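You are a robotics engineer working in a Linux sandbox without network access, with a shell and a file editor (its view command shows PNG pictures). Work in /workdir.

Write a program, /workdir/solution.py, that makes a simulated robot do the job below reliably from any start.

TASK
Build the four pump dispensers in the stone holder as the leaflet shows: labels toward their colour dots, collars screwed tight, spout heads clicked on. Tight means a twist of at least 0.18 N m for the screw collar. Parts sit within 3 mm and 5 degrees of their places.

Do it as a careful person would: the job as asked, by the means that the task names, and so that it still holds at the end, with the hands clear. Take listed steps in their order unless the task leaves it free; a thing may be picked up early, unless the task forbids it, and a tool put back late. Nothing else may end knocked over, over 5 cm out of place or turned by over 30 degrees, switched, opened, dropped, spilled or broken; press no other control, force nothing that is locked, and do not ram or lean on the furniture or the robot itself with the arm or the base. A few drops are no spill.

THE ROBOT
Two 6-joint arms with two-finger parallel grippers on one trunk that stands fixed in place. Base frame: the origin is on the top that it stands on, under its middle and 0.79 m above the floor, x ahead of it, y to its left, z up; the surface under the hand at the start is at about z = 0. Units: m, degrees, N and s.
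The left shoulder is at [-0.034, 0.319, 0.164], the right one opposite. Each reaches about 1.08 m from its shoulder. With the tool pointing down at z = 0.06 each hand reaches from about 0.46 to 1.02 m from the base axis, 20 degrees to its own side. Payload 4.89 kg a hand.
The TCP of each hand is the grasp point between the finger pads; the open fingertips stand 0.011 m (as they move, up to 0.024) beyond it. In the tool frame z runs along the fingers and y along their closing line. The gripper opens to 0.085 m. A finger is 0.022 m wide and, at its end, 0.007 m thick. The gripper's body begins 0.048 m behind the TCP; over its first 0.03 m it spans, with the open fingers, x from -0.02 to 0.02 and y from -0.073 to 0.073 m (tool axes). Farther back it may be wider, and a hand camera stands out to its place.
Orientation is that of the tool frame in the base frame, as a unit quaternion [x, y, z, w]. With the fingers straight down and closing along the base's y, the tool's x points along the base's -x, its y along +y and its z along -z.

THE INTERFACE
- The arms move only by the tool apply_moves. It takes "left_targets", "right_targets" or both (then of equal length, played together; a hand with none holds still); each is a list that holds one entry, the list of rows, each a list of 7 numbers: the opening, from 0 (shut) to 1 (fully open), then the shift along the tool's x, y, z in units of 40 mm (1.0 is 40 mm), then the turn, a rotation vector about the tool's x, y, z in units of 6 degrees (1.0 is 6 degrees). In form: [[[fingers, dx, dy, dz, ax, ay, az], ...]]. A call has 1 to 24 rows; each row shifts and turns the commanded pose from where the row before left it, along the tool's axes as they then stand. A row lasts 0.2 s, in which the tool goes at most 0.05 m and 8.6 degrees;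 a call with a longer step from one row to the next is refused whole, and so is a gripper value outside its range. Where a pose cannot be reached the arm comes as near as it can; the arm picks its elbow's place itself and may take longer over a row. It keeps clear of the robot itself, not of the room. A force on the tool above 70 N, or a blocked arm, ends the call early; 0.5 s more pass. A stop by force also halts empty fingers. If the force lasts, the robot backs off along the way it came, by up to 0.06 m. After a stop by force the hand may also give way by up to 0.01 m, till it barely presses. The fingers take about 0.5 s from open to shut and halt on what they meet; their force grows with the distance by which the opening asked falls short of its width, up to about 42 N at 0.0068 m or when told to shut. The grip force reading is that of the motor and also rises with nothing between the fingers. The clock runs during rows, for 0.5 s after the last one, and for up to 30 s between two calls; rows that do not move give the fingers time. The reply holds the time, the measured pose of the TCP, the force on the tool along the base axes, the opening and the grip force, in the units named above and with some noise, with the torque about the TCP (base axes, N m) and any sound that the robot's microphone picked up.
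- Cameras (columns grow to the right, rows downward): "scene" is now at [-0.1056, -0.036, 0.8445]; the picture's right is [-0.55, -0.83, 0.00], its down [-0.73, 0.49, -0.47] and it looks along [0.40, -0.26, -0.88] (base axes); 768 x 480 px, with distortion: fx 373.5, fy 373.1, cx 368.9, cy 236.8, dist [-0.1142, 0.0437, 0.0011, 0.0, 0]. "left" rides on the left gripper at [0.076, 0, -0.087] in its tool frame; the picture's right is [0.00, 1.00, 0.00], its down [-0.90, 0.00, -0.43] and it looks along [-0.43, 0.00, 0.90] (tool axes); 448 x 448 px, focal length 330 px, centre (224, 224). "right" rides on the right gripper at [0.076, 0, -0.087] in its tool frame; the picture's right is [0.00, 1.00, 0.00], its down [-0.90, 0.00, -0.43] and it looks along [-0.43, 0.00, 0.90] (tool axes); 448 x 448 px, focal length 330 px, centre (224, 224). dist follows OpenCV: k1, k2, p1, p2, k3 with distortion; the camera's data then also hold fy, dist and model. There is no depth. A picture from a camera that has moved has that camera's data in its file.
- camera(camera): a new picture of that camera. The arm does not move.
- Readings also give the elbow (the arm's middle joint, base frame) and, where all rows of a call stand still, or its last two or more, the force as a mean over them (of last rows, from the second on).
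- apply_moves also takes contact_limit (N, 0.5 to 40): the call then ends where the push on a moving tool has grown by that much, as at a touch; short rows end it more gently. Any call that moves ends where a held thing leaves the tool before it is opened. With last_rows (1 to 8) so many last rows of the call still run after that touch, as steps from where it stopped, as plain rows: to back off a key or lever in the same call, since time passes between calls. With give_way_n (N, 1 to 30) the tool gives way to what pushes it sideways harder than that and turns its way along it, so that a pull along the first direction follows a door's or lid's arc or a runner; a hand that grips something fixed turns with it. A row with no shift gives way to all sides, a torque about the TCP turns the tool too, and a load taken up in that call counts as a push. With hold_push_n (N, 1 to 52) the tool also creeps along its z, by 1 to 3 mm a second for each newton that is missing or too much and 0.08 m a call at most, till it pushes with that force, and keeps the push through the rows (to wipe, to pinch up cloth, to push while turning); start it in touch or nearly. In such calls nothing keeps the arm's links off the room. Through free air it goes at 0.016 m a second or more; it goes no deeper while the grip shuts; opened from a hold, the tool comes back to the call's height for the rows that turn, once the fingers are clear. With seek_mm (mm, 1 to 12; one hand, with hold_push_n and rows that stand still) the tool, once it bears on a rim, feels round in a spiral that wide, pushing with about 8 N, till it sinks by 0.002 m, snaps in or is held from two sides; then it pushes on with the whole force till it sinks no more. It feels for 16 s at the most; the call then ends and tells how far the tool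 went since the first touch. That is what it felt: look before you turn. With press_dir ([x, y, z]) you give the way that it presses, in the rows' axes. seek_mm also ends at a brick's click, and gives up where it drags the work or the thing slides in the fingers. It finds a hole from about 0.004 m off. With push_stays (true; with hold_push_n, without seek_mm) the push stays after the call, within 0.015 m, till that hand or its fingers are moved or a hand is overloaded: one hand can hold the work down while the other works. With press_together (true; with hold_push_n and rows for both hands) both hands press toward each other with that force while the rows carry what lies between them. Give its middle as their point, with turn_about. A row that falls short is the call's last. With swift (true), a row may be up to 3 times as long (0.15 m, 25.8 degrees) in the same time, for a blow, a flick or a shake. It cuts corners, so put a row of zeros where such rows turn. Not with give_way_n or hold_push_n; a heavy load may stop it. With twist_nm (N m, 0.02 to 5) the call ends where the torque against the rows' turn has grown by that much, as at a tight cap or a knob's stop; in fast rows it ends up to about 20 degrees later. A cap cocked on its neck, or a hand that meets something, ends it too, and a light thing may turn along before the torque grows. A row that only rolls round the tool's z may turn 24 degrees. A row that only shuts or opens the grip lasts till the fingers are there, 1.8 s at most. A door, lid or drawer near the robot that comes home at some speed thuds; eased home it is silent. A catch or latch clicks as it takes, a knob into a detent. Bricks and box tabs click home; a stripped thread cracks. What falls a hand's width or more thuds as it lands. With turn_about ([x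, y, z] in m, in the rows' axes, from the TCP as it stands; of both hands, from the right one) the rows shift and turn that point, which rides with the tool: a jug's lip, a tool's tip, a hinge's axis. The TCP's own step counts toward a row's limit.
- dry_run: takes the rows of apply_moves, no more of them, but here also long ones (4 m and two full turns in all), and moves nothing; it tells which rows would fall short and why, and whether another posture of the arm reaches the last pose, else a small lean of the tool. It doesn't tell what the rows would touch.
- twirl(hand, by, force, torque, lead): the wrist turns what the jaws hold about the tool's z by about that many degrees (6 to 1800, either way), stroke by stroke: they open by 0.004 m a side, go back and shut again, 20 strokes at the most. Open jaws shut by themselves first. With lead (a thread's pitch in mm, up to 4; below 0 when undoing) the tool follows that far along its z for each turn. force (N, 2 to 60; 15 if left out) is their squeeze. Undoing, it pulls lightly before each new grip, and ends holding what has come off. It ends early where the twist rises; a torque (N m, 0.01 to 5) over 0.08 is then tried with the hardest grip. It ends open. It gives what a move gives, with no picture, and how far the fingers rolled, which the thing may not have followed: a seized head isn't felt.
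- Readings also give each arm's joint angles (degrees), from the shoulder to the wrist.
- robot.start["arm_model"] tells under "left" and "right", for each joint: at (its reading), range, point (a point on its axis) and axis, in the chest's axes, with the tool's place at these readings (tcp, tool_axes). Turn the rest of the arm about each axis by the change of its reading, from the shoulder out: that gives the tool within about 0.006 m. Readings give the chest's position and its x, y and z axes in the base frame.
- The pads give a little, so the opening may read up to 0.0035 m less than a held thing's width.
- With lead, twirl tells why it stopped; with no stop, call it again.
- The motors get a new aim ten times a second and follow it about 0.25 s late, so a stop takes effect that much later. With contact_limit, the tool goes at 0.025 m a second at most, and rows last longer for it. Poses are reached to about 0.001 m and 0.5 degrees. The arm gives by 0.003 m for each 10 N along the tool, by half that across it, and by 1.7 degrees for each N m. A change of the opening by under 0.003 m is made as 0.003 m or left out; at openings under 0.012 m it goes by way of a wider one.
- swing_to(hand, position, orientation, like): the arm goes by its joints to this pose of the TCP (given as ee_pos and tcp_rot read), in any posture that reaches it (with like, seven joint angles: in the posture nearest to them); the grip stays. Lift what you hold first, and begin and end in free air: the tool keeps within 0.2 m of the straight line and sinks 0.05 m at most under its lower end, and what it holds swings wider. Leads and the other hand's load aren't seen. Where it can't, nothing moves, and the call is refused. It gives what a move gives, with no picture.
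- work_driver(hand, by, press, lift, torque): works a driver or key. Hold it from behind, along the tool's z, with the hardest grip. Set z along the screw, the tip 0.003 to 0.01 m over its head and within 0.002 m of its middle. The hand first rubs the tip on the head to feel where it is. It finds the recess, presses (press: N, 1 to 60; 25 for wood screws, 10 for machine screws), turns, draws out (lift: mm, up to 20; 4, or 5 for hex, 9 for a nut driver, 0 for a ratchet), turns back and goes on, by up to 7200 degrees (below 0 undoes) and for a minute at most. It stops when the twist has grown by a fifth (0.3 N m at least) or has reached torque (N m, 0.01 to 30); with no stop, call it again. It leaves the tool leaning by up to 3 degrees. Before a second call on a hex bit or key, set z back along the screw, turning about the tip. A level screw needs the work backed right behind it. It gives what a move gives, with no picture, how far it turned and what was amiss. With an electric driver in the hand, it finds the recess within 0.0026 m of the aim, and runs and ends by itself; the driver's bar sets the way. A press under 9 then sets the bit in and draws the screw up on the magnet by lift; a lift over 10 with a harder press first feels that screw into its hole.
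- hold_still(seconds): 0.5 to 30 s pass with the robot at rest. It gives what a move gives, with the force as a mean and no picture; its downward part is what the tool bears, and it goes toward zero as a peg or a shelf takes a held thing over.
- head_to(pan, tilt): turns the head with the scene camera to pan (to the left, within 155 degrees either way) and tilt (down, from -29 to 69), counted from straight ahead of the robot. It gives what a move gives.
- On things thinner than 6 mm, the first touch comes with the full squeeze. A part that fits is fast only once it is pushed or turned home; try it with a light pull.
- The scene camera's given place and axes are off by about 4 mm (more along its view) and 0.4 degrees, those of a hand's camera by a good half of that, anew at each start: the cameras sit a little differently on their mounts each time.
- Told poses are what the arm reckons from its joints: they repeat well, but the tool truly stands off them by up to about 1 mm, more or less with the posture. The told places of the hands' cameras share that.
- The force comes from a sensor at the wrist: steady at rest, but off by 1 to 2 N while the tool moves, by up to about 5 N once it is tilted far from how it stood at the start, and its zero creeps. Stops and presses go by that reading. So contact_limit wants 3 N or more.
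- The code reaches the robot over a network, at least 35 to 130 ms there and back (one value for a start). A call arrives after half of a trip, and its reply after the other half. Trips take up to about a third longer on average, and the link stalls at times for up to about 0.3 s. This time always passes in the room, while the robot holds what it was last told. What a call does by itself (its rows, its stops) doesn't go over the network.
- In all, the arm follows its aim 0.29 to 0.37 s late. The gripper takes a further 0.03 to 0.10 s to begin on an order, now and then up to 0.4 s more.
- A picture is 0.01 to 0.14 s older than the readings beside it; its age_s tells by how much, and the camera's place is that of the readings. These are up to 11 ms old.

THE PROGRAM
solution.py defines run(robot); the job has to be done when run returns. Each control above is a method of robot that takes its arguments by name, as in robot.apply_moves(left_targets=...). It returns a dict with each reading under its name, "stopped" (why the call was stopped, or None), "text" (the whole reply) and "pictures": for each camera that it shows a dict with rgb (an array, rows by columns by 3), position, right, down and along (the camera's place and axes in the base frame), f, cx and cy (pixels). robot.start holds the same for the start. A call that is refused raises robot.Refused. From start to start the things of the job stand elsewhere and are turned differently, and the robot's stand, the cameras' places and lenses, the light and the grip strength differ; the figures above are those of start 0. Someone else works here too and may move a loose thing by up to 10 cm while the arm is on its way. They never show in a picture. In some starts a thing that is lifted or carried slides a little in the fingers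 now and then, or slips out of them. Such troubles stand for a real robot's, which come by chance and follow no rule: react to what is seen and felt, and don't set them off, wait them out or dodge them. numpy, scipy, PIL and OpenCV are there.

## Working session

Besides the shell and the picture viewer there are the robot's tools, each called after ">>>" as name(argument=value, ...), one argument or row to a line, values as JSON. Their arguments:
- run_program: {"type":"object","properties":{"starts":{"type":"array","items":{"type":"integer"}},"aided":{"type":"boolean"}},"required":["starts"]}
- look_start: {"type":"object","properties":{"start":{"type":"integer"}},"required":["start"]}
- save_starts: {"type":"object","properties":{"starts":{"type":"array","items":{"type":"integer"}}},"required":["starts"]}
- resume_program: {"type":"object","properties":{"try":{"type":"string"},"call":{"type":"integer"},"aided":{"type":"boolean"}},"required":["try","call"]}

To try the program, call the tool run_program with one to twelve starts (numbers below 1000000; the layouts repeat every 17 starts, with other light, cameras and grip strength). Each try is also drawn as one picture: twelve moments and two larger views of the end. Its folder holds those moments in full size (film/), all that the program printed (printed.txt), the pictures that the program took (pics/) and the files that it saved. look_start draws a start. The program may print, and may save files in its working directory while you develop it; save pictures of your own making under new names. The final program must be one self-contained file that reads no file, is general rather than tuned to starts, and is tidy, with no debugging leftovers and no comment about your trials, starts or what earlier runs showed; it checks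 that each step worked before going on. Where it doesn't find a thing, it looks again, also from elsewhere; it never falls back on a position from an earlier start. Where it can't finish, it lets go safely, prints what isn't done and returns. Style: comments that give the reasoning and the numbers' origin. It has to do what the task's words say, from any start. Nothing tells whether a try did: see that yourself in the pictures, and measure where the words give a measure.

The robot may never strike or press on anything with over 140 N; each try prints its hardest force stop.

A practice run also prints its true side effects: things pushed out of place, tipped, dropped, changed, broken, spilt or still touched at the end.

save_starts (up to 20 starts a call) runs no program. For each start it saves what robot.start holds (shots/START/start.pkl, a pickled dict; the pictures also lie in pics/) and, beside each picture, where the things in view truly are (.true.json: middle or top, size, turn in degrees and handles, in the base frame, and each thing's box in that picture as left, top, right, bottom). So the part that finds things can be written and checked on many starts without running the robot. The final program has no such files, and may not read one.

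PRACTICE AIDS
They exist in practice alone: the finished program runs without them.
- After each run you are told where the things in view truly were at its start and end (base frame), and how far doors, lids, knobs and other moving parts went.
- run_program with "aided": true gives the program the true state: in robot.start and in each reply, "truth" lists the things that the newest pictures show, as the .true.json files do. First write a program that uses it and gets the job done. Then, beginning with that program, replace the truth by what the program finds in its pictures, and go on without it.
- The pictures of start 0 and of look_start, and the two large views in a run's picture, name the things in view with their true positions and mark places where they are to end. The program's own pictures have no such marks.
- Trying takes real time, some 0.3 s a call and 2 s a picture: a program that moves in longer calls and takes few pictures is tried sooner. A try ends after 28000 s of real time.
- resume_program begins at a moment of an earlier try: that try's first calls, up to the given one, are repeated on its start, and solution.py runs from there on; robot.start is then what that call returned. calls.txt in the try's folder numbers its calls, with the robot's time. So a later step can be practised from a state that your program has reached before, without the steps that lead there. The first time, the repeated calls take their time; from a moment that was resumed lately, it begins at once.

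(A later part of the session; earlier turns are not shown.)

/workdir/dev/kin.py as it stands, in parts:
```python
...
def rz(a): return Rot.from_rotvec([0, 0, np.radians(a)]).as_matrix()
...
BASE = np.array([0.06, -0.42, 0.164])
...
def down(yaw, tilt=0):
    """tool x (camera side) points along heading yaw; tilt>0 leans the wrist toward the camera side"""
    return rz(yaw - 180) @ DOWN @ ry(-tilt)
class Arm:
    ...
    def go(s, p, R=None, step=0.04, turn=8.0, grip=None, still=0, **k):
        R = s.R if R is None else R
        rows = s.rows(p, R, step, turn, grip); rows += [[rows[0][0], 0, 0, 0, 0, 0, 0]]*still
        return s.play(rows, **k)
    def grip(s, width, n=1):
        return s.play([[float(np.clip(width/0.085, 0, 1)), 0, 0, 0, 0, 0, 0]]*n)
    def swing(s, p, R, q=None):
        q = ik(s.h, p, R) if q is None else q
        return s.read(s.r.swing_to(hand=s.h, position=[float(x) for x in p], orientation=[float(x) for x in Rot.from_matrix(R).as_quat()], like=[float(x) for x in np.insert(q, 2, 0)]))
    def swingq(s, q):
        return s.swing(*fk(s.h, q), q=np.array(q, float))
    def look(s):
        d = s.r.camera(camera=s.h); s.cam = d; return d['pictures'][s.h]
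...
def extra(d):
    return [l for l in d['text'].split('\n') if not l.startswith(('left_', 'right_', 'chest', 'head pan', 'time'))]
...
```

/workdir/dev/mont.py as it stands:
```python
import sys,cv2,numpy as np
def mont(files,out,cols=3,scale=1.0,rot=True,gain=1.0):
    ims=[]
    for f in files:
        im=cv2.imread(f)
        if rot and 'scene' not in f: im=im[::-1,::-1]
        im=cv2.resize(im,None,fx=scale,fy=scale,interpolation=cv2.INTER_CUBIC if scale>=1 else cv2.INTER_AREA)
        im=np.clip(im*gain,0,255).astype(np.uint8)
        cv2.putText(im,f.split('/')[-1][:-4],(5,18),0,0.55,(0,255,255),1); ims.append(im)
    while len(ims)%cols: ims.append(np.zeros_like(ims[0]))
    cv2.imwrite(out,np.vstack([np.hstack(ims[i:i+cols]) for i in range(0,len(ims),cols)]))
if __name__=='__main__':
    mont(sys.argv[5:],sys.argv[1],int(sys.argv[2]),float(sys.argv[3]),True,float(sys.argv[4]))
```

```bash
cd /workdir; cut -c1-400 runs/006_start12/printed.txt | head -20; P=runs/006_start12/pics; ls $P | grep png | tr '\n' ' '; python3 dev/mont.py tmp/b.png 3 1.2 1.2 $(ls $P/*_left.png | tail -7 | head -6)
```

```text
 t 2.2 right p [ 0.4971 -0.5623  0.5431] z [-0.005  -0.0026 -1.    ] f [-0.3  0.4  0.1] m [-0.08 -0.03  0.01] w 0.0853 g 0.0 stop None
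[-34.8   0.1  59.8  59.9  90.3   0.1] []
HIT [-53.1  -0.2  60.4  60.4  89.8  -0.1] ([0.206, -0.393, 0.06], -90.0, 0) ([0.206, -0.394, 0.06], -90.0, 3) dist 0.06606986711842763 ["right joints allow a turn about the tool's z of: [170.0, -170.0]", 'the right upper arm leant on something, up to 4 N']
 t 14.1 right p [ 0.657  -0.6742  0.4731] z [ 0.  0. -1.] f [-0.6  0.4  0.1] m [-0.07 -0.09  0.01] w 0.0853 g 0.0 stop None
[-35.   25.   40.   65.   90.   -0.1] []
HIT [-55.   24.8  40.3  65.3  90.1  -0.3] ([0.206, -0.394, 0.06], -90.0, 2) ([0.206, -0.394, 0.06], -91.0, 3) dist 0.062444206555738964 ["right joints allow a turn about the tool's z of: [170.0, -170.0]", 'the right upper arm leant on something, up to 9 N']
 t 28.4 right p [ 0.6635 -0.6629  0.4697] z [ 0.2258  0.0685 -0.9718] f [-1.   0.5  1.1] m [-0.03  0.   -0.02] w 0.0839 g 3.9 stop stopped (right hand): the force on the tool passed its limit at 101 N (the readings are from after the stop); the commanded pose is now the measured one
[-38.   16.3  56.   80.3  78.9   6. ] ['stops so far: 1, the hardest at 101 N', 'stopped (right hand): the force on the tool passed its limit at 101 N (the readings are from after the stop); the commanded pose is now the measured one']
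HIT [-52.  -44.9  89.9  44.8  90.   -0.1] ([0.206, -0.394, 0.06], -92.0, 2) ([0.206, -0.394, 0.06], -92.0, 3) dist 0.06939829580377135 ["right joints allow a turn about the tool's z of: [170.0, -170.0]", 'stops so far: 1, the hardest at 101 N']
 t 41.6 right p [ 0.378  -0.4788  0.517 ] z [ 0.0013 -0.0025 -1.    ] f [0.  0.3 0.7] m [-0.07  0.    0.  ] w 0.0853 g 0.0 stop None
[-34.9 -20.1  80.1  60.1  90.1   0.2] ['stops so far: 1, the hardest at 101 N']
HIT [-52.3 -20.1  80.1  60.   89.8  -0.1] ([0.206, -0.394, 0.06], -92.0, 2) ([0.206, -0.394, 0.06], -92.0, 3) dist 0.06871113600997664 ["right joints allow a turn about the tool's z of: [170.0, -170.0]", 'stops so far: 1, the hardest at 101 N']
 t 52.7 right p [ 0.3561 -0.2861  0.6859] z [ 0.    -0.006 -1.   ] f [ 0.1 -1.  -0.3] m [ 0.13  0.   -0.01] w 0.0853 g 0.1 stop None
[ 0.2  0.  30.  30.  90.3  0.2] ['stops so far: 1, the hardest at 101 N']
 t 54.5 right p [ 0.1743 -0.1159  0.6864] z [-0.0018 -0.0008 -1.    ] f [0.2 0.2 0.3] m [-0.03  0.03  0.  ] w 0.0853 g 0.0 stop None
[45.   0.1 29.8 29.8 90.   0.2] ['stops so far: 1, the hardest at 101 N']
 t 56.3 right p [-0.0739 -0.1245  0.6867] z [ 0.0042  0.0042 -1.    ] f [0.3 0.5 0. ] m [-0.07  0.04  0.01] w 0.0853 g 0.0 stop None
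[90.1 -0.1 30.2 30.2 90.2  0.2] ['stops so far: 1, the hardest at 101 N']
view t 62.5 left p [ 0.2179 -0.263   0.2123] z [-0.5416 -0.5385 -0.6456] f [-0.8 -1.1  1.3] m [ 0.29 -0.29  0.08] w 0.0853 g 0.0 stop None
[ 0.2174 -0.2626  0.2119] ["left joints allow a turn about the tool's z of: [90.0, -250.0]", 'stops so far: 1, the hardest at 101 N']
000_left.png 000_right.png 000_scene.png 059_scene.png 061_scene.png 063_scene.png 068_left.png 072_left.png 077_left.png 082_left.png 087_left.png 091_left.png 096_left.png 
```

View /workdir/tmp/b.png

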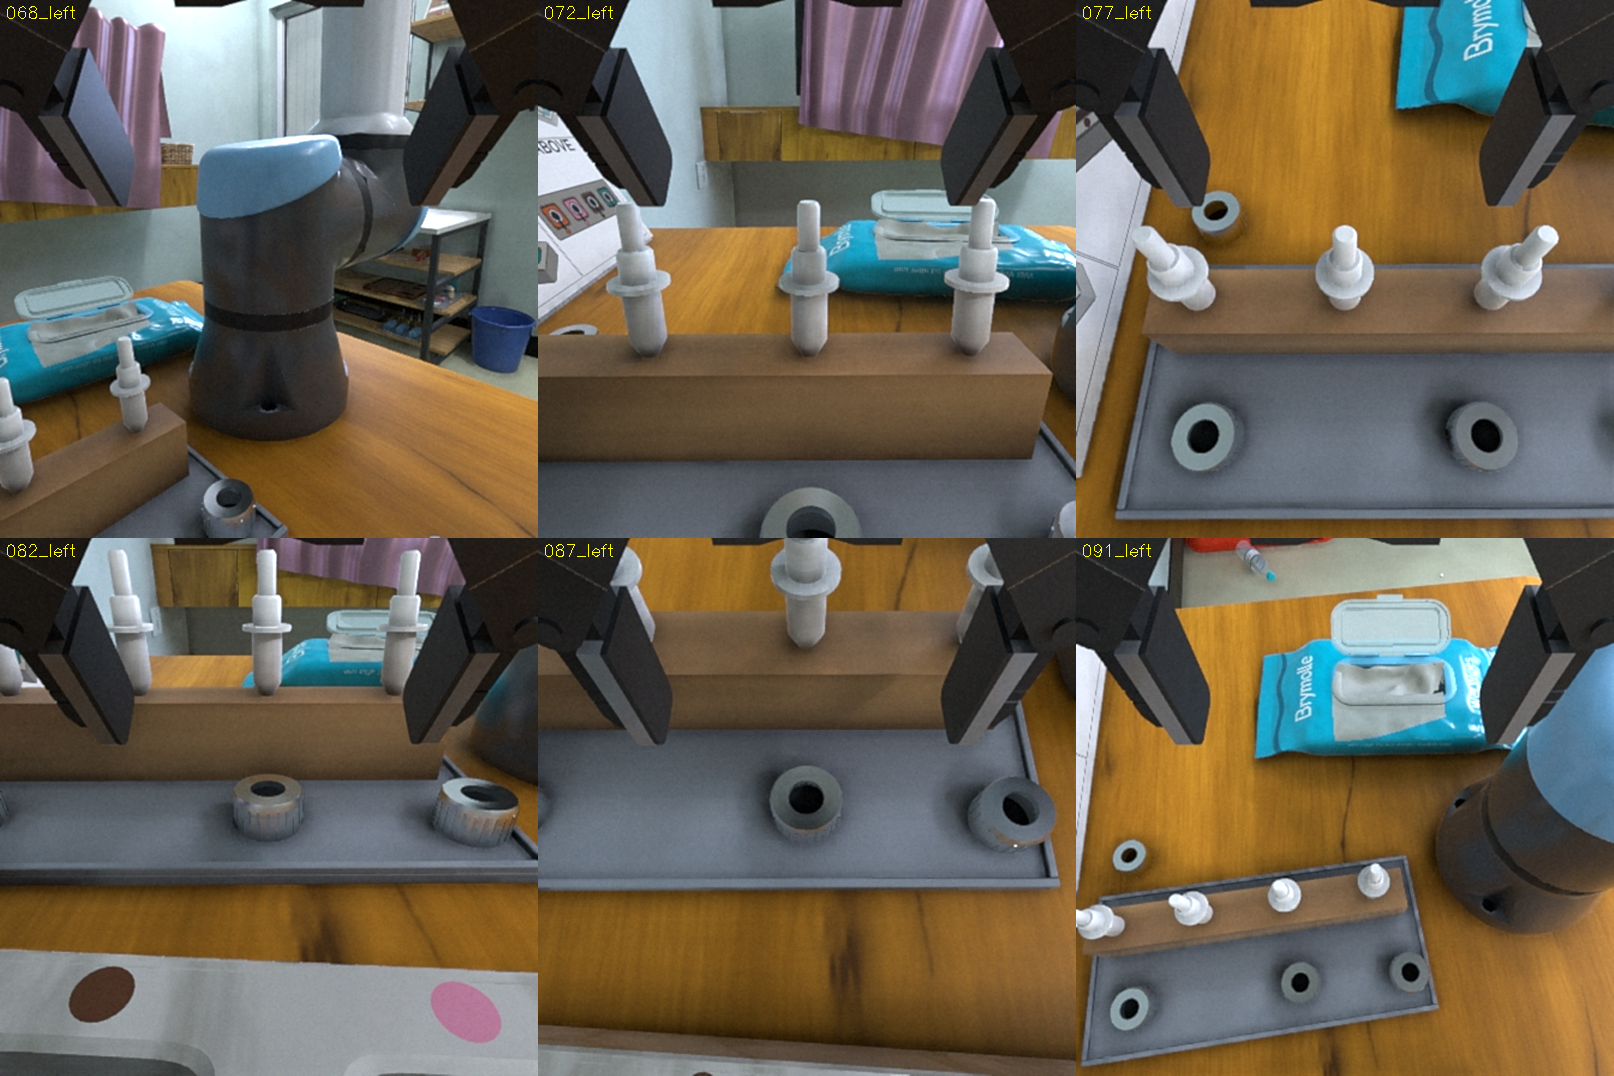

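View /workdir/runs/006_start12/film.png

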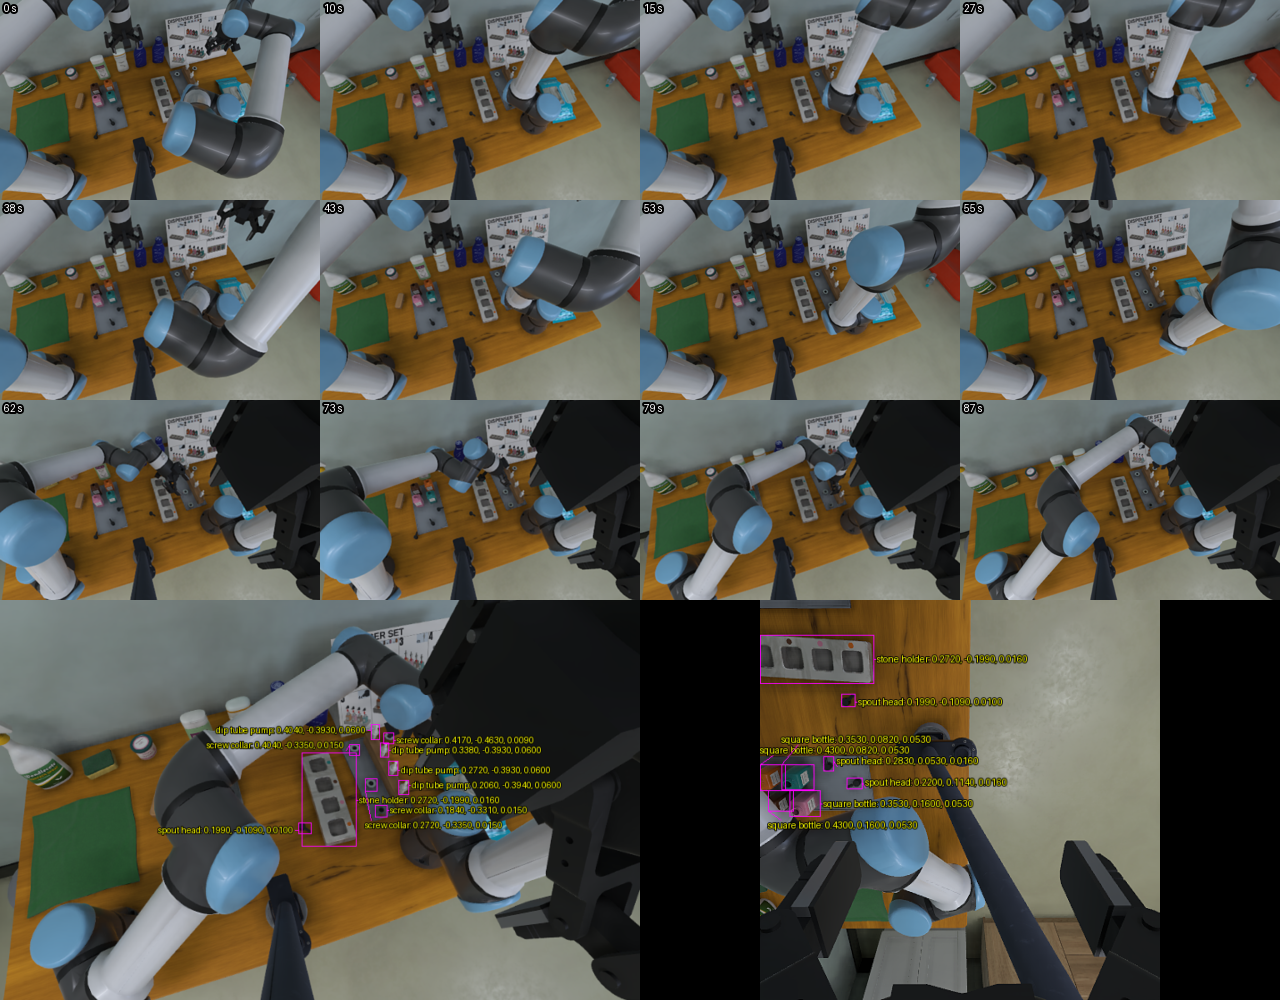

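```bash
cd /workdir/dev; cat > vis.py <<'EOF'
from kin import *
import json
def load(path):
    c=json.load(open(path[:-4]+'.json')); c={k:(np.array(v) if isinstance(v,list) else v) for k,v in c.items()}
    c['rgb']=cv2.imread(path)[:,:,::-1].copy(); return c
def proj(c,P):
    P=np.atleast_2d(P)-c['position']; z=P@c['along']; x=P@c['right']/z; y=P@c['down']/z
    if 'dist' in c:
        k1,k2,p1,p2,k3=c['dist']; r2=x*x+y*y; s=1+k1*r2+k2*r2*r2
        x,y=x*s+2*p1*x*y+p2*(r2+2*x*x), y*s+p1*(r2+2*y*y)+2*p2*x*y
    return np.stack([c['cx']+c['f']*x,c['cy']+c.get('fy',c['f'])*y],-1)
def ray(c,u,v):
    if 'dist' in c:
        K=np.array([[c['f'],0,c['cx']],[0,c['fy'],c['cy']],[0,0,1]]); x,y=cv2.undistortPoints(np.array([[[u,v]]],float),K,c['dist'])[0,0]
    else: x,y=(u-c['cx'])/c['f'],(v-c['cy'])/c['f']
    return c['right']*x+c['down']*y+c['along']
def onz(c,u,v,z):
    d=ray(c,u,v); return c['position']+d*(z-c['position'][2])/d[2]
def ortho(c,z,x0,x1,y0,y1,res):
    xs=np.arange(x1,x0,-res); ys=np.arange(y1,y0,-res); X,Y=np.meshgrid(xs,ys,indexing='ij')
    uv=proj(c,np.stack([X.ravel(),Y.ravel(),np.full(X.size,z)],1)).reshape(X.shape+(2,)).astype(np.float32)
    return cv2.remap(c['rgb'],uv[...,0],uv[...,1],cv2.INTER_CUBIC)
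EOF
cat > t2.py <<'EOF'
from vis import *
c=load('../runs/005_start12/pics/092_left.png'); im=cv2.resize(c['rgb'][:,:,::-1],None,fx=2,fy=2)
def draw(im,c,q0,s):
  F=rz(q0); a=np.linspace(0,6.28,60)
  for lat in (0.14,0.2):
    for r,col in ((0.06,(0,255,0)),(0.08,(0,0,255))):
        P=np.stack([r*np.cos(a),lat+0*a,r*np.sin(a)],1)@F.T+BASE
        cv2.polylines(im,[(proj(c,P)*s).astype(np.int32)],True,col,1)
draw(im,c,-55.5,2); im=im[::-1,::-1]
c=load('../runs/006_start12/pics/063_scene.png'); im2=cv2.resize(c['rgb'][:,:,::-1],None,fx=3,fy=3); draw(im2,c,90,3)
cv2.imwrite('../tmp/a.png',np.hstack([im,im2[544:1440,1100:2000]]))
c=load('../shots/9/pics/000_scene.png'); o=ortho(c,0,-0.15,0.9,-1.1,0.8,0.0015)[:,:,::-1].copy()
for x in np.arange(0,0.9,0.1): 
    v=int((0.9-x)/0.0015); cv2.line(o,(0,v),(o.shape[1],v),(255,255,0),1); cv2.putText(o,'%.1f'%x,(0,v),0,0.5,(0,255,255))
for y in np.arange(-1,0.8,0.1):
    u=int((0.8-y)/0.0015); cv2.line(o,(u,0),(u,o.shape[0]),(255,255,0),1); cv2.putText(o,'%.1f'%y,(u,15),0,0.5,(0,255,255))
cv2.imwrite('../tmp/b.png',o)
# leaflet corners from two right-hand views (pixel coordinates read off the enlarged, rotated montage)
def pix(x,y): return 447-x/1.7,447-y/1.7
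c1=load('../runs/005_start12/pics/002_right.png'); c2=load('../runs/005_start12/pics/004_right.png')
print('bottom left',onz(c1,*pix(211,688),0.0),'bottom right',onz(c2,*pix(1497-762,695),0.0))
def tri(obs):
    A=np.zeros((3,3));b=np.zeros(3)
    for c,(u,v) in obs:
        d=ray(c,u,v);d/=np.linalg.norm(d);M=np.eye(3)-np.outer(d,d);A+=M;b+=M@c['position']
    return np.linalg.solve(A,b)
c3=load('../shots/12/pics/000_scene.png')
print('top left',tri([(c1,pix(167,90)),(c3,(397,48))]))
print('blue bottle top',tri([(c1,pix(33,297)),(c3,(381,91))]))
EOF
python3 t2.py; grep -ho '"name": "[a-z ]*", "centre": [^}]*' ../shots/9/pics/*.true.json ../shots/4/pics/*.true.json ../shots/15/pics/*.true.json| grep -v -e square -e spout -e collar -e pump -e stone | cut -c1-170 | sort -u
```

```text
bottom left [ 0.4703 -0.318   0.    ] bottom right [ 0.4713 -0.7417  0.    ]
top left [ 0.6173 -0.3163  0.2611]
blue bottle top [ 0.5588 -0.2584  0.194 ]
"name": "bottle cap", "centre": [0.559, -0.243, 0.185], "size": [0.041, 0.04, 0.022], "yaw": -88.0, "tilt": 0, "foot_top_z": [0.174, 0.196]
"name": "bottle cap", "centre": [0.559, -0.243, 0.185], "size": [0.041, 0.04, 0.022], "yaw": -88.0, "tilt": 0, "foot_top_z": [0.174, 0.196], "box": [376, 119, 392, 136]
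"name": "bottle cap", "centre": [0.561, -0.124, 0.15], "size": [0.07, 0.041, 0.041], "yaw": -87.0, "tilt": 0, "foot_top_z": [0.13, 0.171]
"name": "bottle cap", "centre": [0.561, -0.124, 0.15], "size": [0.07, 0.041, 0.041], "yaw": -87.0, "tilt": 0, "foot_top_z": [0.13, 0.171], "box": [101, 289, 162, 340]
"name": "bottle cap", "centre": [0.561, -0.124, 0.15], "size": [0.07, 0.041, 0.041], "yaw": -87.0, "tilt": 0, "foot_top_z": [0.13, 0.171], "box": [244, 173, 274, 198]
"name": "bottle cap", "centre": [0.561, -0.124, 0.15], "size": [0.07, 0.041, 0.041], "yaw": -87.0, "tilt": 0, "foot_top_z": [0.13, 0.171], "box": [325, 135, 353, 158]
"name": "bottle cap", "centre": [0.561, -0.124, 0.15], "size": [0.07, 0.041, 0.041], "yaw": -87.0, "tilt": 0, "foot_top_z": [0.13, 0.171], "box": [79, 258, 173, 323]
"name": "bottle cap", "centre": [0.561, -0.224, 0.15], "size": [0.07, 0.041, 0.041], "yaw": -87.0, "tilt": 0, "foot_top_z": [0.13, 0.171]
"name": "bottle cap", "centre": [0.561, -0.224, 0.15], "size": [0.07, 0.041, 0.041], "yaw": -87.0, "tilt": 0, "foot_top_z": [0.13, 0.171], "box": [0, 140, 36, 196]
"name": "bottle cap", "centre": [0.561, -0.224, 0.15], "size": [0.07, 0.041, 0.041], "yaw": -87.0, "tilt": 0, "foot_top_z": [0.13, 0.171], "box": [283, 115, 315, 143]
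"name": "flip lid", "centre": [0.535, -0.098, 0.179], "handles": [[0.514, -0.098, 0.183]], "moves": "turns", "axis": [0.0, 1.0, 0.0], "pivot": [0.554, -0.098, 0.173], "no
"name": "flip lid", "centre": [0.535, 0.002, 0.179], "handles": [[0.514, 0.002, 0.183]], "moves": "turns", "axis": [0.0, 1.0, 0.0], "pivot": [0.554, 0.002, 0.173], "now":
"name": "lid", "centre": [0.61, 0.1, 0.048], "size": [0.072, 0.072, 0.01], "yaw": -60.0, "tilt": 0, "foot_top_z": [0.044, 0.053]
"name": "lid", "centre": [0.61, 0.1, 0.048], "size": [0.072, 0.072, 0.01], "yaw": -60.0, "tilt": 0, "foot_top_z": [0.044, 0.053], "box": [165, 183, 194, 208]
"name": "lid", "centre": [0.61, 0.1, 0.048], "size": [0.072, 0.072, 0.01], "yaw": -60.0, "tilt": 0, "foot_top_z": [0.044, 0.053], "box": [301, 156, 365, 216]
"name": "lotion bottle", "centre": [0.535, -0.098, 0.087], "size": [0.074, 0.039, 0.174], "yaw": -90.0, "tilt": 0, "foot_top_z": [0.0, 0.174]
"name": "lotion bottle", "centre": [0.535, -0.098, 0.087], "size": [0.074, 0.039, 0.174], "yaw": -90.0, "tilt": 0, "foot_top_z": [0.0, 0.174], "box": [237, 147, 281, 203]
"name": "lotion bottle", "centre": [0.535, -0.098, 0.087], "size": [0.074, 0.039, 0.174], "yaw": -90.0, "tilt": 0, "foot_top_z": [0.0, 0.174], "box": [88, 96, 194, 156]
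"name": "lotion bottle", "centre": [0.535, 0.002, 0.087], "size": [0.074, 0.039, 0.174], "yaw": -90.0, "tilt": 0, "foot_top_z": [0.0, 0.174]
"name": "lotion bottle", "centre": [0.535, 0.002, 0.087], "size": [0.074, 0.039, 0.174], "yaw": -90.0, "tilt": 0, "foot_top_z": [0.0, 0.174], "box": [202, 203, 249, 252]
"name": "lotion bottle", "centre": [0.535, 0.002, 0.087], "size": [0.074, 0.039, 0.174], "yaw": -90.0, "tilt": 0, "foot_top_z": [0.0, 0.174], "box": [210, 221, 279, 305]
"name": "lotion bottle", "centre": [0.535, 0.002, 0.087], "size": [0.074, 0.039, 0.174], "yaw": -90.0, "tilt": 0, "foot_top_z": [0.0, 0.174], "box": [231, 183, 331, 279]
"name": "lotion bottle", "centre": [0.535, 0.002, 0.087], "size": [0.074, 0.039, 0.174], "yaw": -90.0, "tilt": 0, "foot_top_z": [0.0, 0.174], "box": [277, 155, 314, 205]
"name": "wipes lid", "centre": [0.139, -0.771, 0.055], "handles": [[0.135, -0.803, 0.065]], "moves": "turns", "axis": [0.99, -0.12, 0.0], "pivot": [0.143, -0.739, 0.046],
```

View /workdir/tmp/a.png

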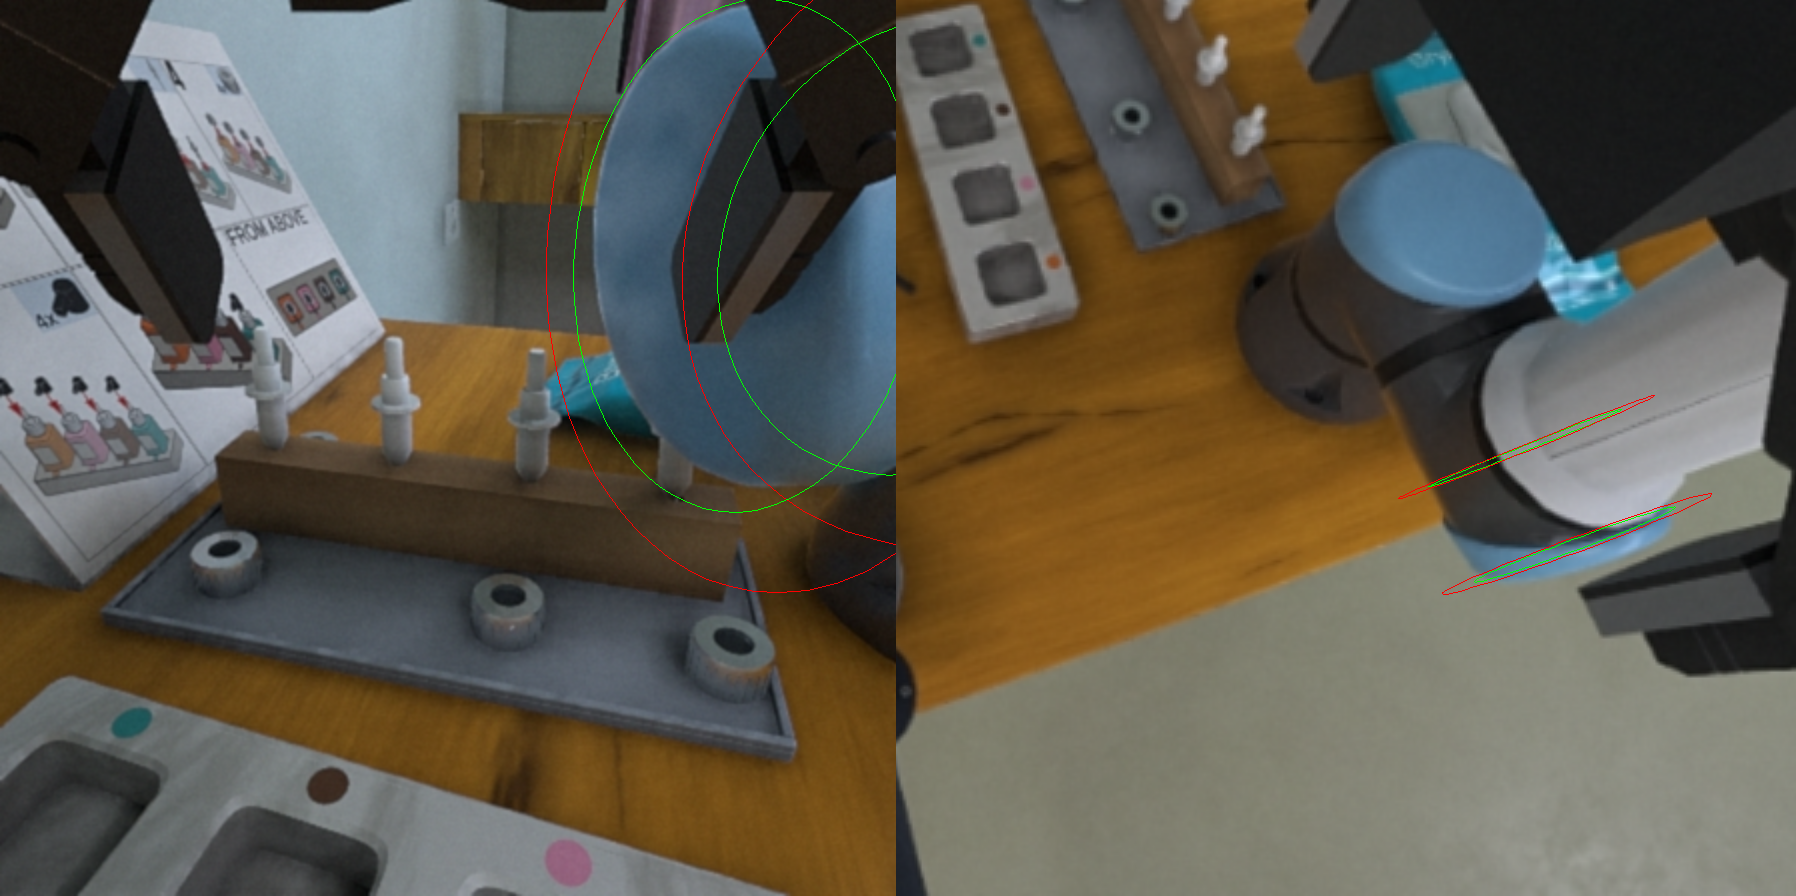

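View /workdir/tmp/b.png

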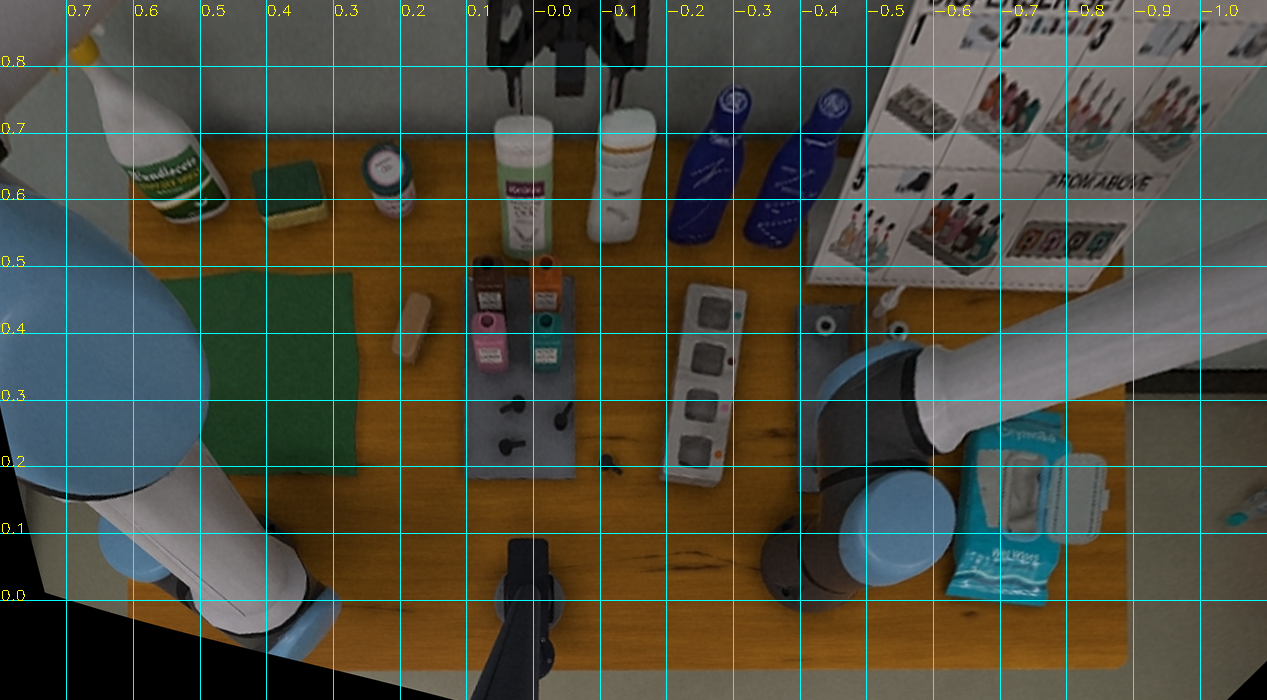

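```bash
cd /workdir/dev; cat >> vis.py <<'EOF'
def plane(c,o,ax,ay,w,h0,h1,res,grid=0.005):
    us=np.arange(-w,w,res); vs=np.arange(h1,h0,-res); U,V=np.meshgrid(us,vs)
    P=np.array(o)+U[...,None]*np.array(ax)+V[...,None]*np.array(ay)
    uv=proj(c,P.reshape(-1,3)).reshape(U.shape+(2,)).astype(np.float32)
    im=cv2.remap(c['rgb'],uv[...,0],uv[...,1],cv2.INTER_CUBIC)[:,:,::-1].copy(); im=np.clip(im*1.3,0,255).astype(np.uint8); ov=im.copy()
    for u in np.arange(-np.floor(w/grid)*grid,w,grid): cv2.line(ov,(int(round((u+w)/res)),0),(int(round((u+w)/res)),im.shape[0]),(255,255,0),1)
    for v in np.arange(np.ceil(h0/grid)*grid,h1,grid):
        y=int(round((h1-v)/res)); cv2.line(ov,(0,y),(im.shape[1],y),(255,255,0),1); cv2.putText(im,'%.0f'%(v*1000),(0,y),0,0.45,(0,255,255)); cv2.putText(ov,'%.0f'%(v*1000),(0,y),0,0.45,(0,255,255))
    return cv2.addWeighted(im,0.75,ov,0.25,0)
EOF
cat > t3.py <<'EOF'
from vis import *
A='../runs/006_start12/pics/';B='../runs/005_start12/pics/'
a=plane(load(A+'082_left.png'),(0.272,-0.393,0),(-1,0,0),(0,0,1),0.02,0.0,0.12,0.00013)
b=plane(load(A+'072_left.png'),(0.272,-0.393,0),(-1,0,0),(0,0,1),0.02,0.0,0.12,0.00013)
c=plane(load(B+'077_left.png'),(0.353,0.082,0.0),(0,-1,0),(0,0,1),0.035,0.0,0.12,0.00013)
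d=plane(load(B+'077_left.png'),(0.331,0.082,0.0),(0,-1,0),(0,0,1),0.035,0.0,0.12,0.00013)
cv2.imwrite('../tmp/a.png',np.hstack([a,b,c,d]))
u=rz(-3)
a=plane(load(B+'067_left.png'),np.array([0.272,-0.199,0.032])+u[:,0]*0.066,u[:,0],u[:,1],0.085,-0.05,0.05,0.00016)
b=plane(load(A+'087_left.png'),(0.272,-0.335,0.023),(-1,0,0),(0,-1,0),0.025,-0.025,0.025,0.00016)
c=plane(load(B+'081_left.png'),(0.283,0.053,0.026),(0,-1,0),(1,0,0),0.025,-0.025,0.025,0.00016)
d=plane(load(B+'072_left.png'),(0.353,0.082,0.099),(0,-1,0),(1,0,0),0.025,-0.025,0.025,0.00016)
e=plane(load(A+'077_left.png'),(0.338,-0.393,0.083),(0,-1,0),(1,0,0),0.025,-0.025,0.025,0.00016)
r=np.vstack([np.hstack([b,c]),np.hstack([d,e])]); h=min(len(a),len(r))
cv2.imwrite('../tmp/b.png',np.hstack([a[:h],r[:h]]))
EOF
python3 t3.py
```

```text
(no output)
```

View /workdir/tmp/a.png

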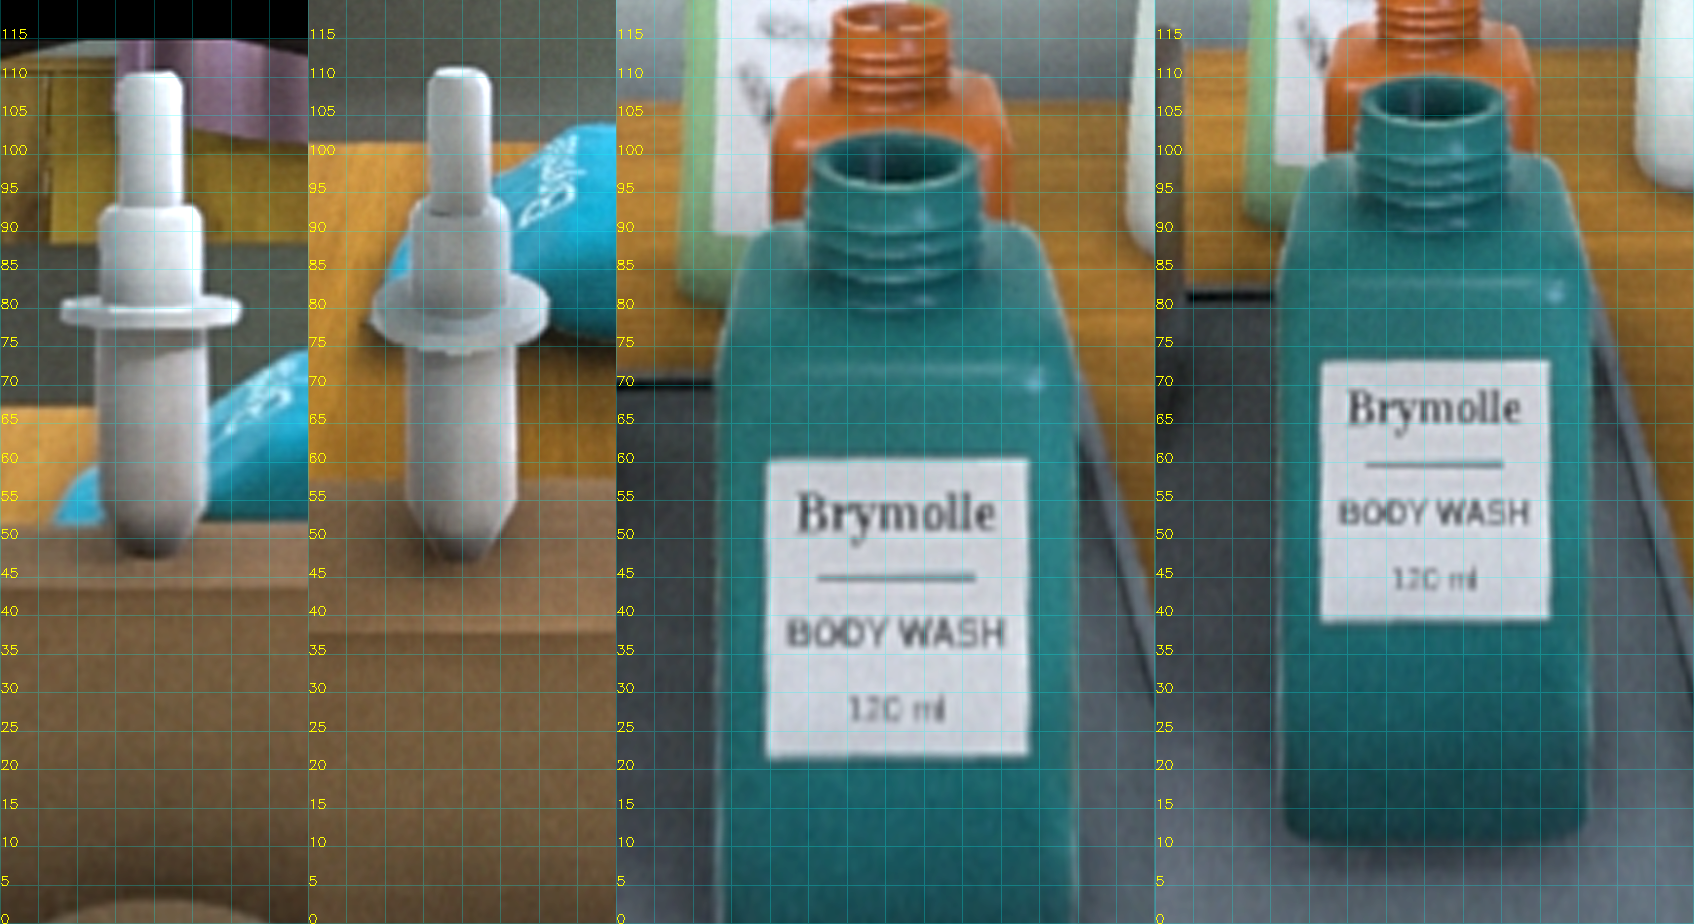

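View /workdir/tmp/b.png

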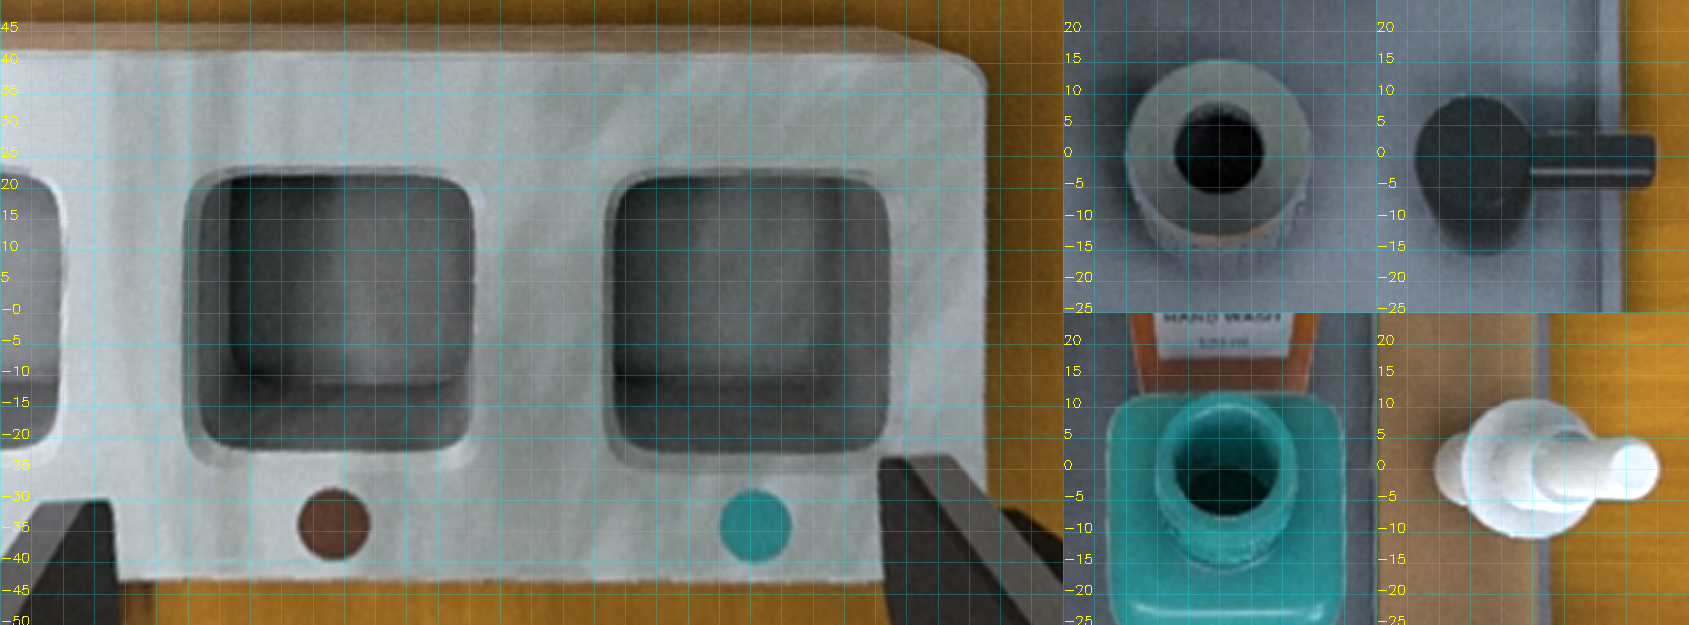

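```bash
cd /workdir/dev; cat > e3.py <<'EOF'
def run(robot):
    L, R = Arm(robot, 'left'), Arm(robot, 'right')
    def ex(d): return [l for l in extra(d) if 'joints allow' not in l]
    def near(d, name, p):
        c = [t for t in d['truth'] if t['name'] == name]
        if not c: return None
        t = min(c, key=lambda t: np.linalg.norm(np.array(t['centre'])[:2] - p[:2])); return t['centre'], t['yaw'], t['tilt']
    def say(tag): print(tag, 't', L.d['time'], L.p, 'f', L.f, 'm', L.m, 'w', L.w, 'g', L.g, ex(L.d))
    R.swingq([0, -10, 40, 30, 90, 0]); R.swingq([60, -10, 15, 90, 90, 0]); print(R.p, ex(R.d))
    H = np.array([0.272, -0.199, 0]); u = rz(-3)
    pockets = [H + u[:, 0]*a for a in (0.102, 0.034, -0.034, -0.102)]
    Z = np.array([0, 0, 1.0])
    def fine(p, Rm):
        L.go(p, Rm, still=1); L.go(p, Rm, still=1)
    for k, (b, off) in enumerate([((0.353, 0.082, 0), 0.0), ((0.43, 0.16, 0), 0.0015)]):
        b = np.array(b)
        L.go(b + 0.2*Z, down(90), grip=0.07/0.085); fine(b + 0.13*Z, down(90)); say('above'); L.look()
        L.go(b + 0.076*Z, down(90), step=0.02); say('at')
        L.grip(0); say('shut'); L.look()
        L.go(b + 0.2*Z, step=0.03); say('lifted')
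        p = pockets[k] + [off, 0, 0]
        L.go(p + 0.2*Z, down(177)); fine(p + 0.11*Z, down(177)); say('over'); L.look(); print(near(L.cam, 'square bottle', p))
        L.go(p + 0.065*Z, down(177), step=0.005, contact_limit=8); say('in'); print(near(L.d, 'square bottle', p))
        L.grip(0.06); say('open'); L.go(p + 0.16*Z, down(177)); L.look(); print(near(L.cam, 'square bottle', p))
    for k, b in enumerate([(0.338, -0.393, 0), (0.272, -0.393, 0)]):
        b = np.array(b); p = pockets[k]
        L.go([L.p[0], L.p[1], 0.2]); L.go(b + 0.2*Z, down(90), grip=0.04/0.085); fine(b + 0.15*Z, down(90)); say('above'); L.look()
        L.go(b + 0.109*Z, down(90), step=0.02); say('at')
        L.grip(0); say('shut'); L.look()
        L.go(b + 0.16*Z, step=0.01); L.go(b + 0.22*Z); say('lifted')
        L.go(p + 0.22*Z, down(90)); fine(p + 0.21*Z, down(90)); say('over'); L.look(); print(near(L.cam, 'dip tube pump', p))
        L.go(p + 0.12*Z, down(90), step=0.005, contact_limit=5); say('in'); print(near(L.d, 'dip tube pump', p))
        L.grip(0.04); say('open'); L.go(p + 0.18*Z, down(90)); L.look(); print(near(L.cam, 'dip tube pump', p))
    for k, b in enumerate([(0.272, -0.335, 0)]):
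        b = np.array(b); p = pockets[k]
        L.go([L.p[0], L.p[1], 0.2]); L.go(b + 0.2*Z, down(90), grip=0.05/0.085); fine(b + 0.08*Z, down(90)); say('above'); L.look()
        L.go(b + 0.01*Z, down(90), step=0.005, contact_limit=4); say('floor'); L.go(L.p + 0.003*Z, down(90))
        L.grip(0); say('shut'); L.look()
        L.go(b + 0.2*Z); say('lifted')
        L.go(p + 0.2*Z, down(177)); fine(p + 0.165*Z, down(177)); say('over'); L.look(); print(near(L.cam, 'screw collar', p))
        L.go(p + 0.10*Z, down(177), step=0.005, contact_limit=5); say('in'); print(near(L.d, 'screw collar', p)); L.look()
EOF
cat kin.py e3.py > ../solution.py
```

```text
(no output)
```

>>> run_program(
  starts=[12],
  aided=true,
)

```text
start 12: the program ran to its end; ended at 108 s after 86 calls; force stops 0; side effects: pd collar1 is still touched; picture: runs/007_start12/film.png
truly, at the start (base frame, m): stone holder middle [0.272, -0.199, 0.016], turned -3.0 degrees; square bottle middle [0.43, 0.082, 0.053], turned -90.0 degrees; square bottle middle [0.353, 0.16, 0.053], turned -90.0 degrees; square bottle middle [0.43, 0.16, 0.053], turned -90.0 degrees; square bottle middle [0.353, 0.082, 0.053], turned -90.0 degrees; dip tube pump middle [0.206, -0.393, 0.06], turned -90.0 degrees; dip tube pump middle [0.272, -0.393, 0.06], turned -90.0 degrees; dip tube pump middle [0.338, -0.393, 0.06], turned -90.0 degrees; dip tube pump middle [0.404, -0.393, 0.06], turned -90.0 degrees; screw collar middle [0.184, -0.33, 0.015], turned -72.0 degrees; spout head middle [0.22, 0.114, 0.016], turned 112.0 degrees; screw collar middle [0.272, -0.335, 0.015], turned -90.0 degrees; spout head middle [0.283, 0.053, 0.016], turned 0.0 degrees; screw collar middle [0.417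, -0.463, 0.009], turned 168.0 degrees; spout head middle [0.174, 0.21, 0.01], turned 64.0 degrees; screw collar middle [0.404, -0.335, 0.015], turned -90.0 degrees
truly, at the end (base frame, m): stone holder middle [0.272, -0.199, 0.016], turned -3.0 degrees; square bottle middle [0.43, 0.082, 0.053], turned -90.0 degrees; square bottle middle [0.353, 0.16, 0.053], turned -90.0 degrees; square bottle middle [0.307, -0.201, 0.057], turned -3.0 degrees; square bottle middle [0.375, -0.205, 0.056], turned -3.0 degrees; dip tube pump middle [0.206, -0.393, 0.06], turned -90.0 degrees; dip tube pump middle [0.306, -0.201, 0.084], turned -90.0 degrees; dip tube pump middle [0.374, -0.206, 0.084], turned -91.0 degrees; dip tube pump middle [0.404, -0.393, 0.06], turned -90.0 degrees; screw collar middle [0.184, -0.33, 0.015], turned -72.0 degrees; spout head middle [0.22, 0.114, 0.016], turned 112.0 degrees; screw collar middle [0.373, -0.205, 0.113], turned -3.0 degrees; spout head middle [0.283, 0.053, 0.016], turned 0.0 degrees; screw collar middle [0.417, -0.463, 0.009], turned 168.0 degrees; spout head middle [0.174, 0.21, 0.01], turned 64.0 degrees; screw collar middle [0.404, -0.335, 0.015], turned -90.0 degrees
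[ 0.    0.   -0.01] w 0.0133 g 31.8 []
over t 60.6 [ 0.3735 -0.2045  0.2103] f [-0.1  0.3  0.4] m [-0.05 -0.03  0.01] w 0.0133 g 31.5 []
([0.374, -0.205, 0.161], -90.0, 0)
in t 64.8 [ 0.3741 -0.2049  0.1332] f [0.1 0.  0.7] m [-0.02  0.    0.02] w 0.0133 g 32.1 ["stopped in row 18 (left hand): the force on the tool changed by as much as was asked; the commanded pose now lies on the row's line, as far along as the tool got"]
([0.374, -0.206, 0.084], -91.0, 0)
open t 65.9 [ 0.3741 -0.2049  0.1332] f [0.  0.2 0.2] m [-0.03 -0.01  0.02] w 0.0396 g 0.0 []
([0.374, -0.206, 0.084], -91.0, 0)
above t 72.1 [ 0.2721 -0.3929  0.1499] f [ 0.2 -0.2  0. ] m [0.02 0.03 0.02] w 0.04 g 0.0 []
at t 73.4 [ 0.2717 -0.3933  0.1098] f [0.1 0.2 0.5] m [-0.02  0.    0.02] w 0.0396 g 0.1 []
shut t 74.5 [ 0.2715 -0.3934  0.11  ] f [-0.2  0.1  0.9] m [-0.05  0.05  0.02] w 0.0133 g 31.9 []
lifted t 77.5 [ 0.2727 -0.3931  0.2202] f [ 0.   0.  -0.6] m [ 0.   -0.01  0.  ] w 0.0133 g 31.6 []
over t 81.3 [ 0.3055 -0.2007  0.21  ] f [-0.2 -0.2  0.3] m [ 0.02 -0.02  0.01] w 0.0133 g 32.1 []
([0.306, -0.2, 0.16], -90.0, 1)
in t 85.5 [ 0.306  -0.2012  0.1342] f [0.3 0.2 0.9] m [-0.06  0.01  0.03] w 0.0133 g 32.3 ["stopped in row 18 (left hand): the force on the tool changed by as much as was asked; the commanded pose now lies on the row's line, as far along as the tool got"]
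([0.306, -0.201, 0.084], -90.0, 0)
open t 86.6 [ 0.3059 -0.2012  0.1341] f [0.3 0.3 0.3] m [-0.05  0.04  0.01] w 0.0396 g 0.0 []
([0.306, -0.201, 0.084], -90.0, 0)
above t 92.6 [ 0.2714 -0.3347  0.0801] f [ 0.1 -0.3  0.4] m [0.05 0.   0.02] w 0.0497 g 0.1 []
floor t 95.9 [ 0.2721 -0.3357  0.0268] f [ 0.  -0.4  1.4] m [0.07 0.02 0.02] w 0.0497 g 0.3 ["stopped in row 13 (left hand): the force on the tool changed by as much as was asked; the commanded pose now lies on the row's line, as far along as the tool got"]
shut t 98.5 [ 0.2721 -0.3356  0.0298] f [ 0.  -0.3  0.1] m [ 0.04 -0.01  0.01] w 0.0302 g 32.0 []
lifted t 100.2 [ 0.2721 -0.3349  0.1995] f [ 0.  -0.4 -0.6] m [ 0.06  0.   -0.01] w 0.0302 g 31.8 []
over t 105.2 [ 0.3736 -0.2043  0.1647] f [ 0.1 -0.2  0.7] m [0.04 0.01 0.01] w 0.0302 g 31.7 []
([0.373, -0.204, 0.15], -3.0, 0)
in t 107.8 [ 0.3735 -0.2048  0.128 ] f [-0.1  0.  -0.3] m [ 0.   -0.02  0.02] w 0.0302 g 31.7 ["stopped in row 10 (left hand): the force on the tool changed by as much as was asked; the commanded pose now lies on the row's line, as far along as the tool got"]
([0.373, -0.205, 0.113], -3.0, 1)
```

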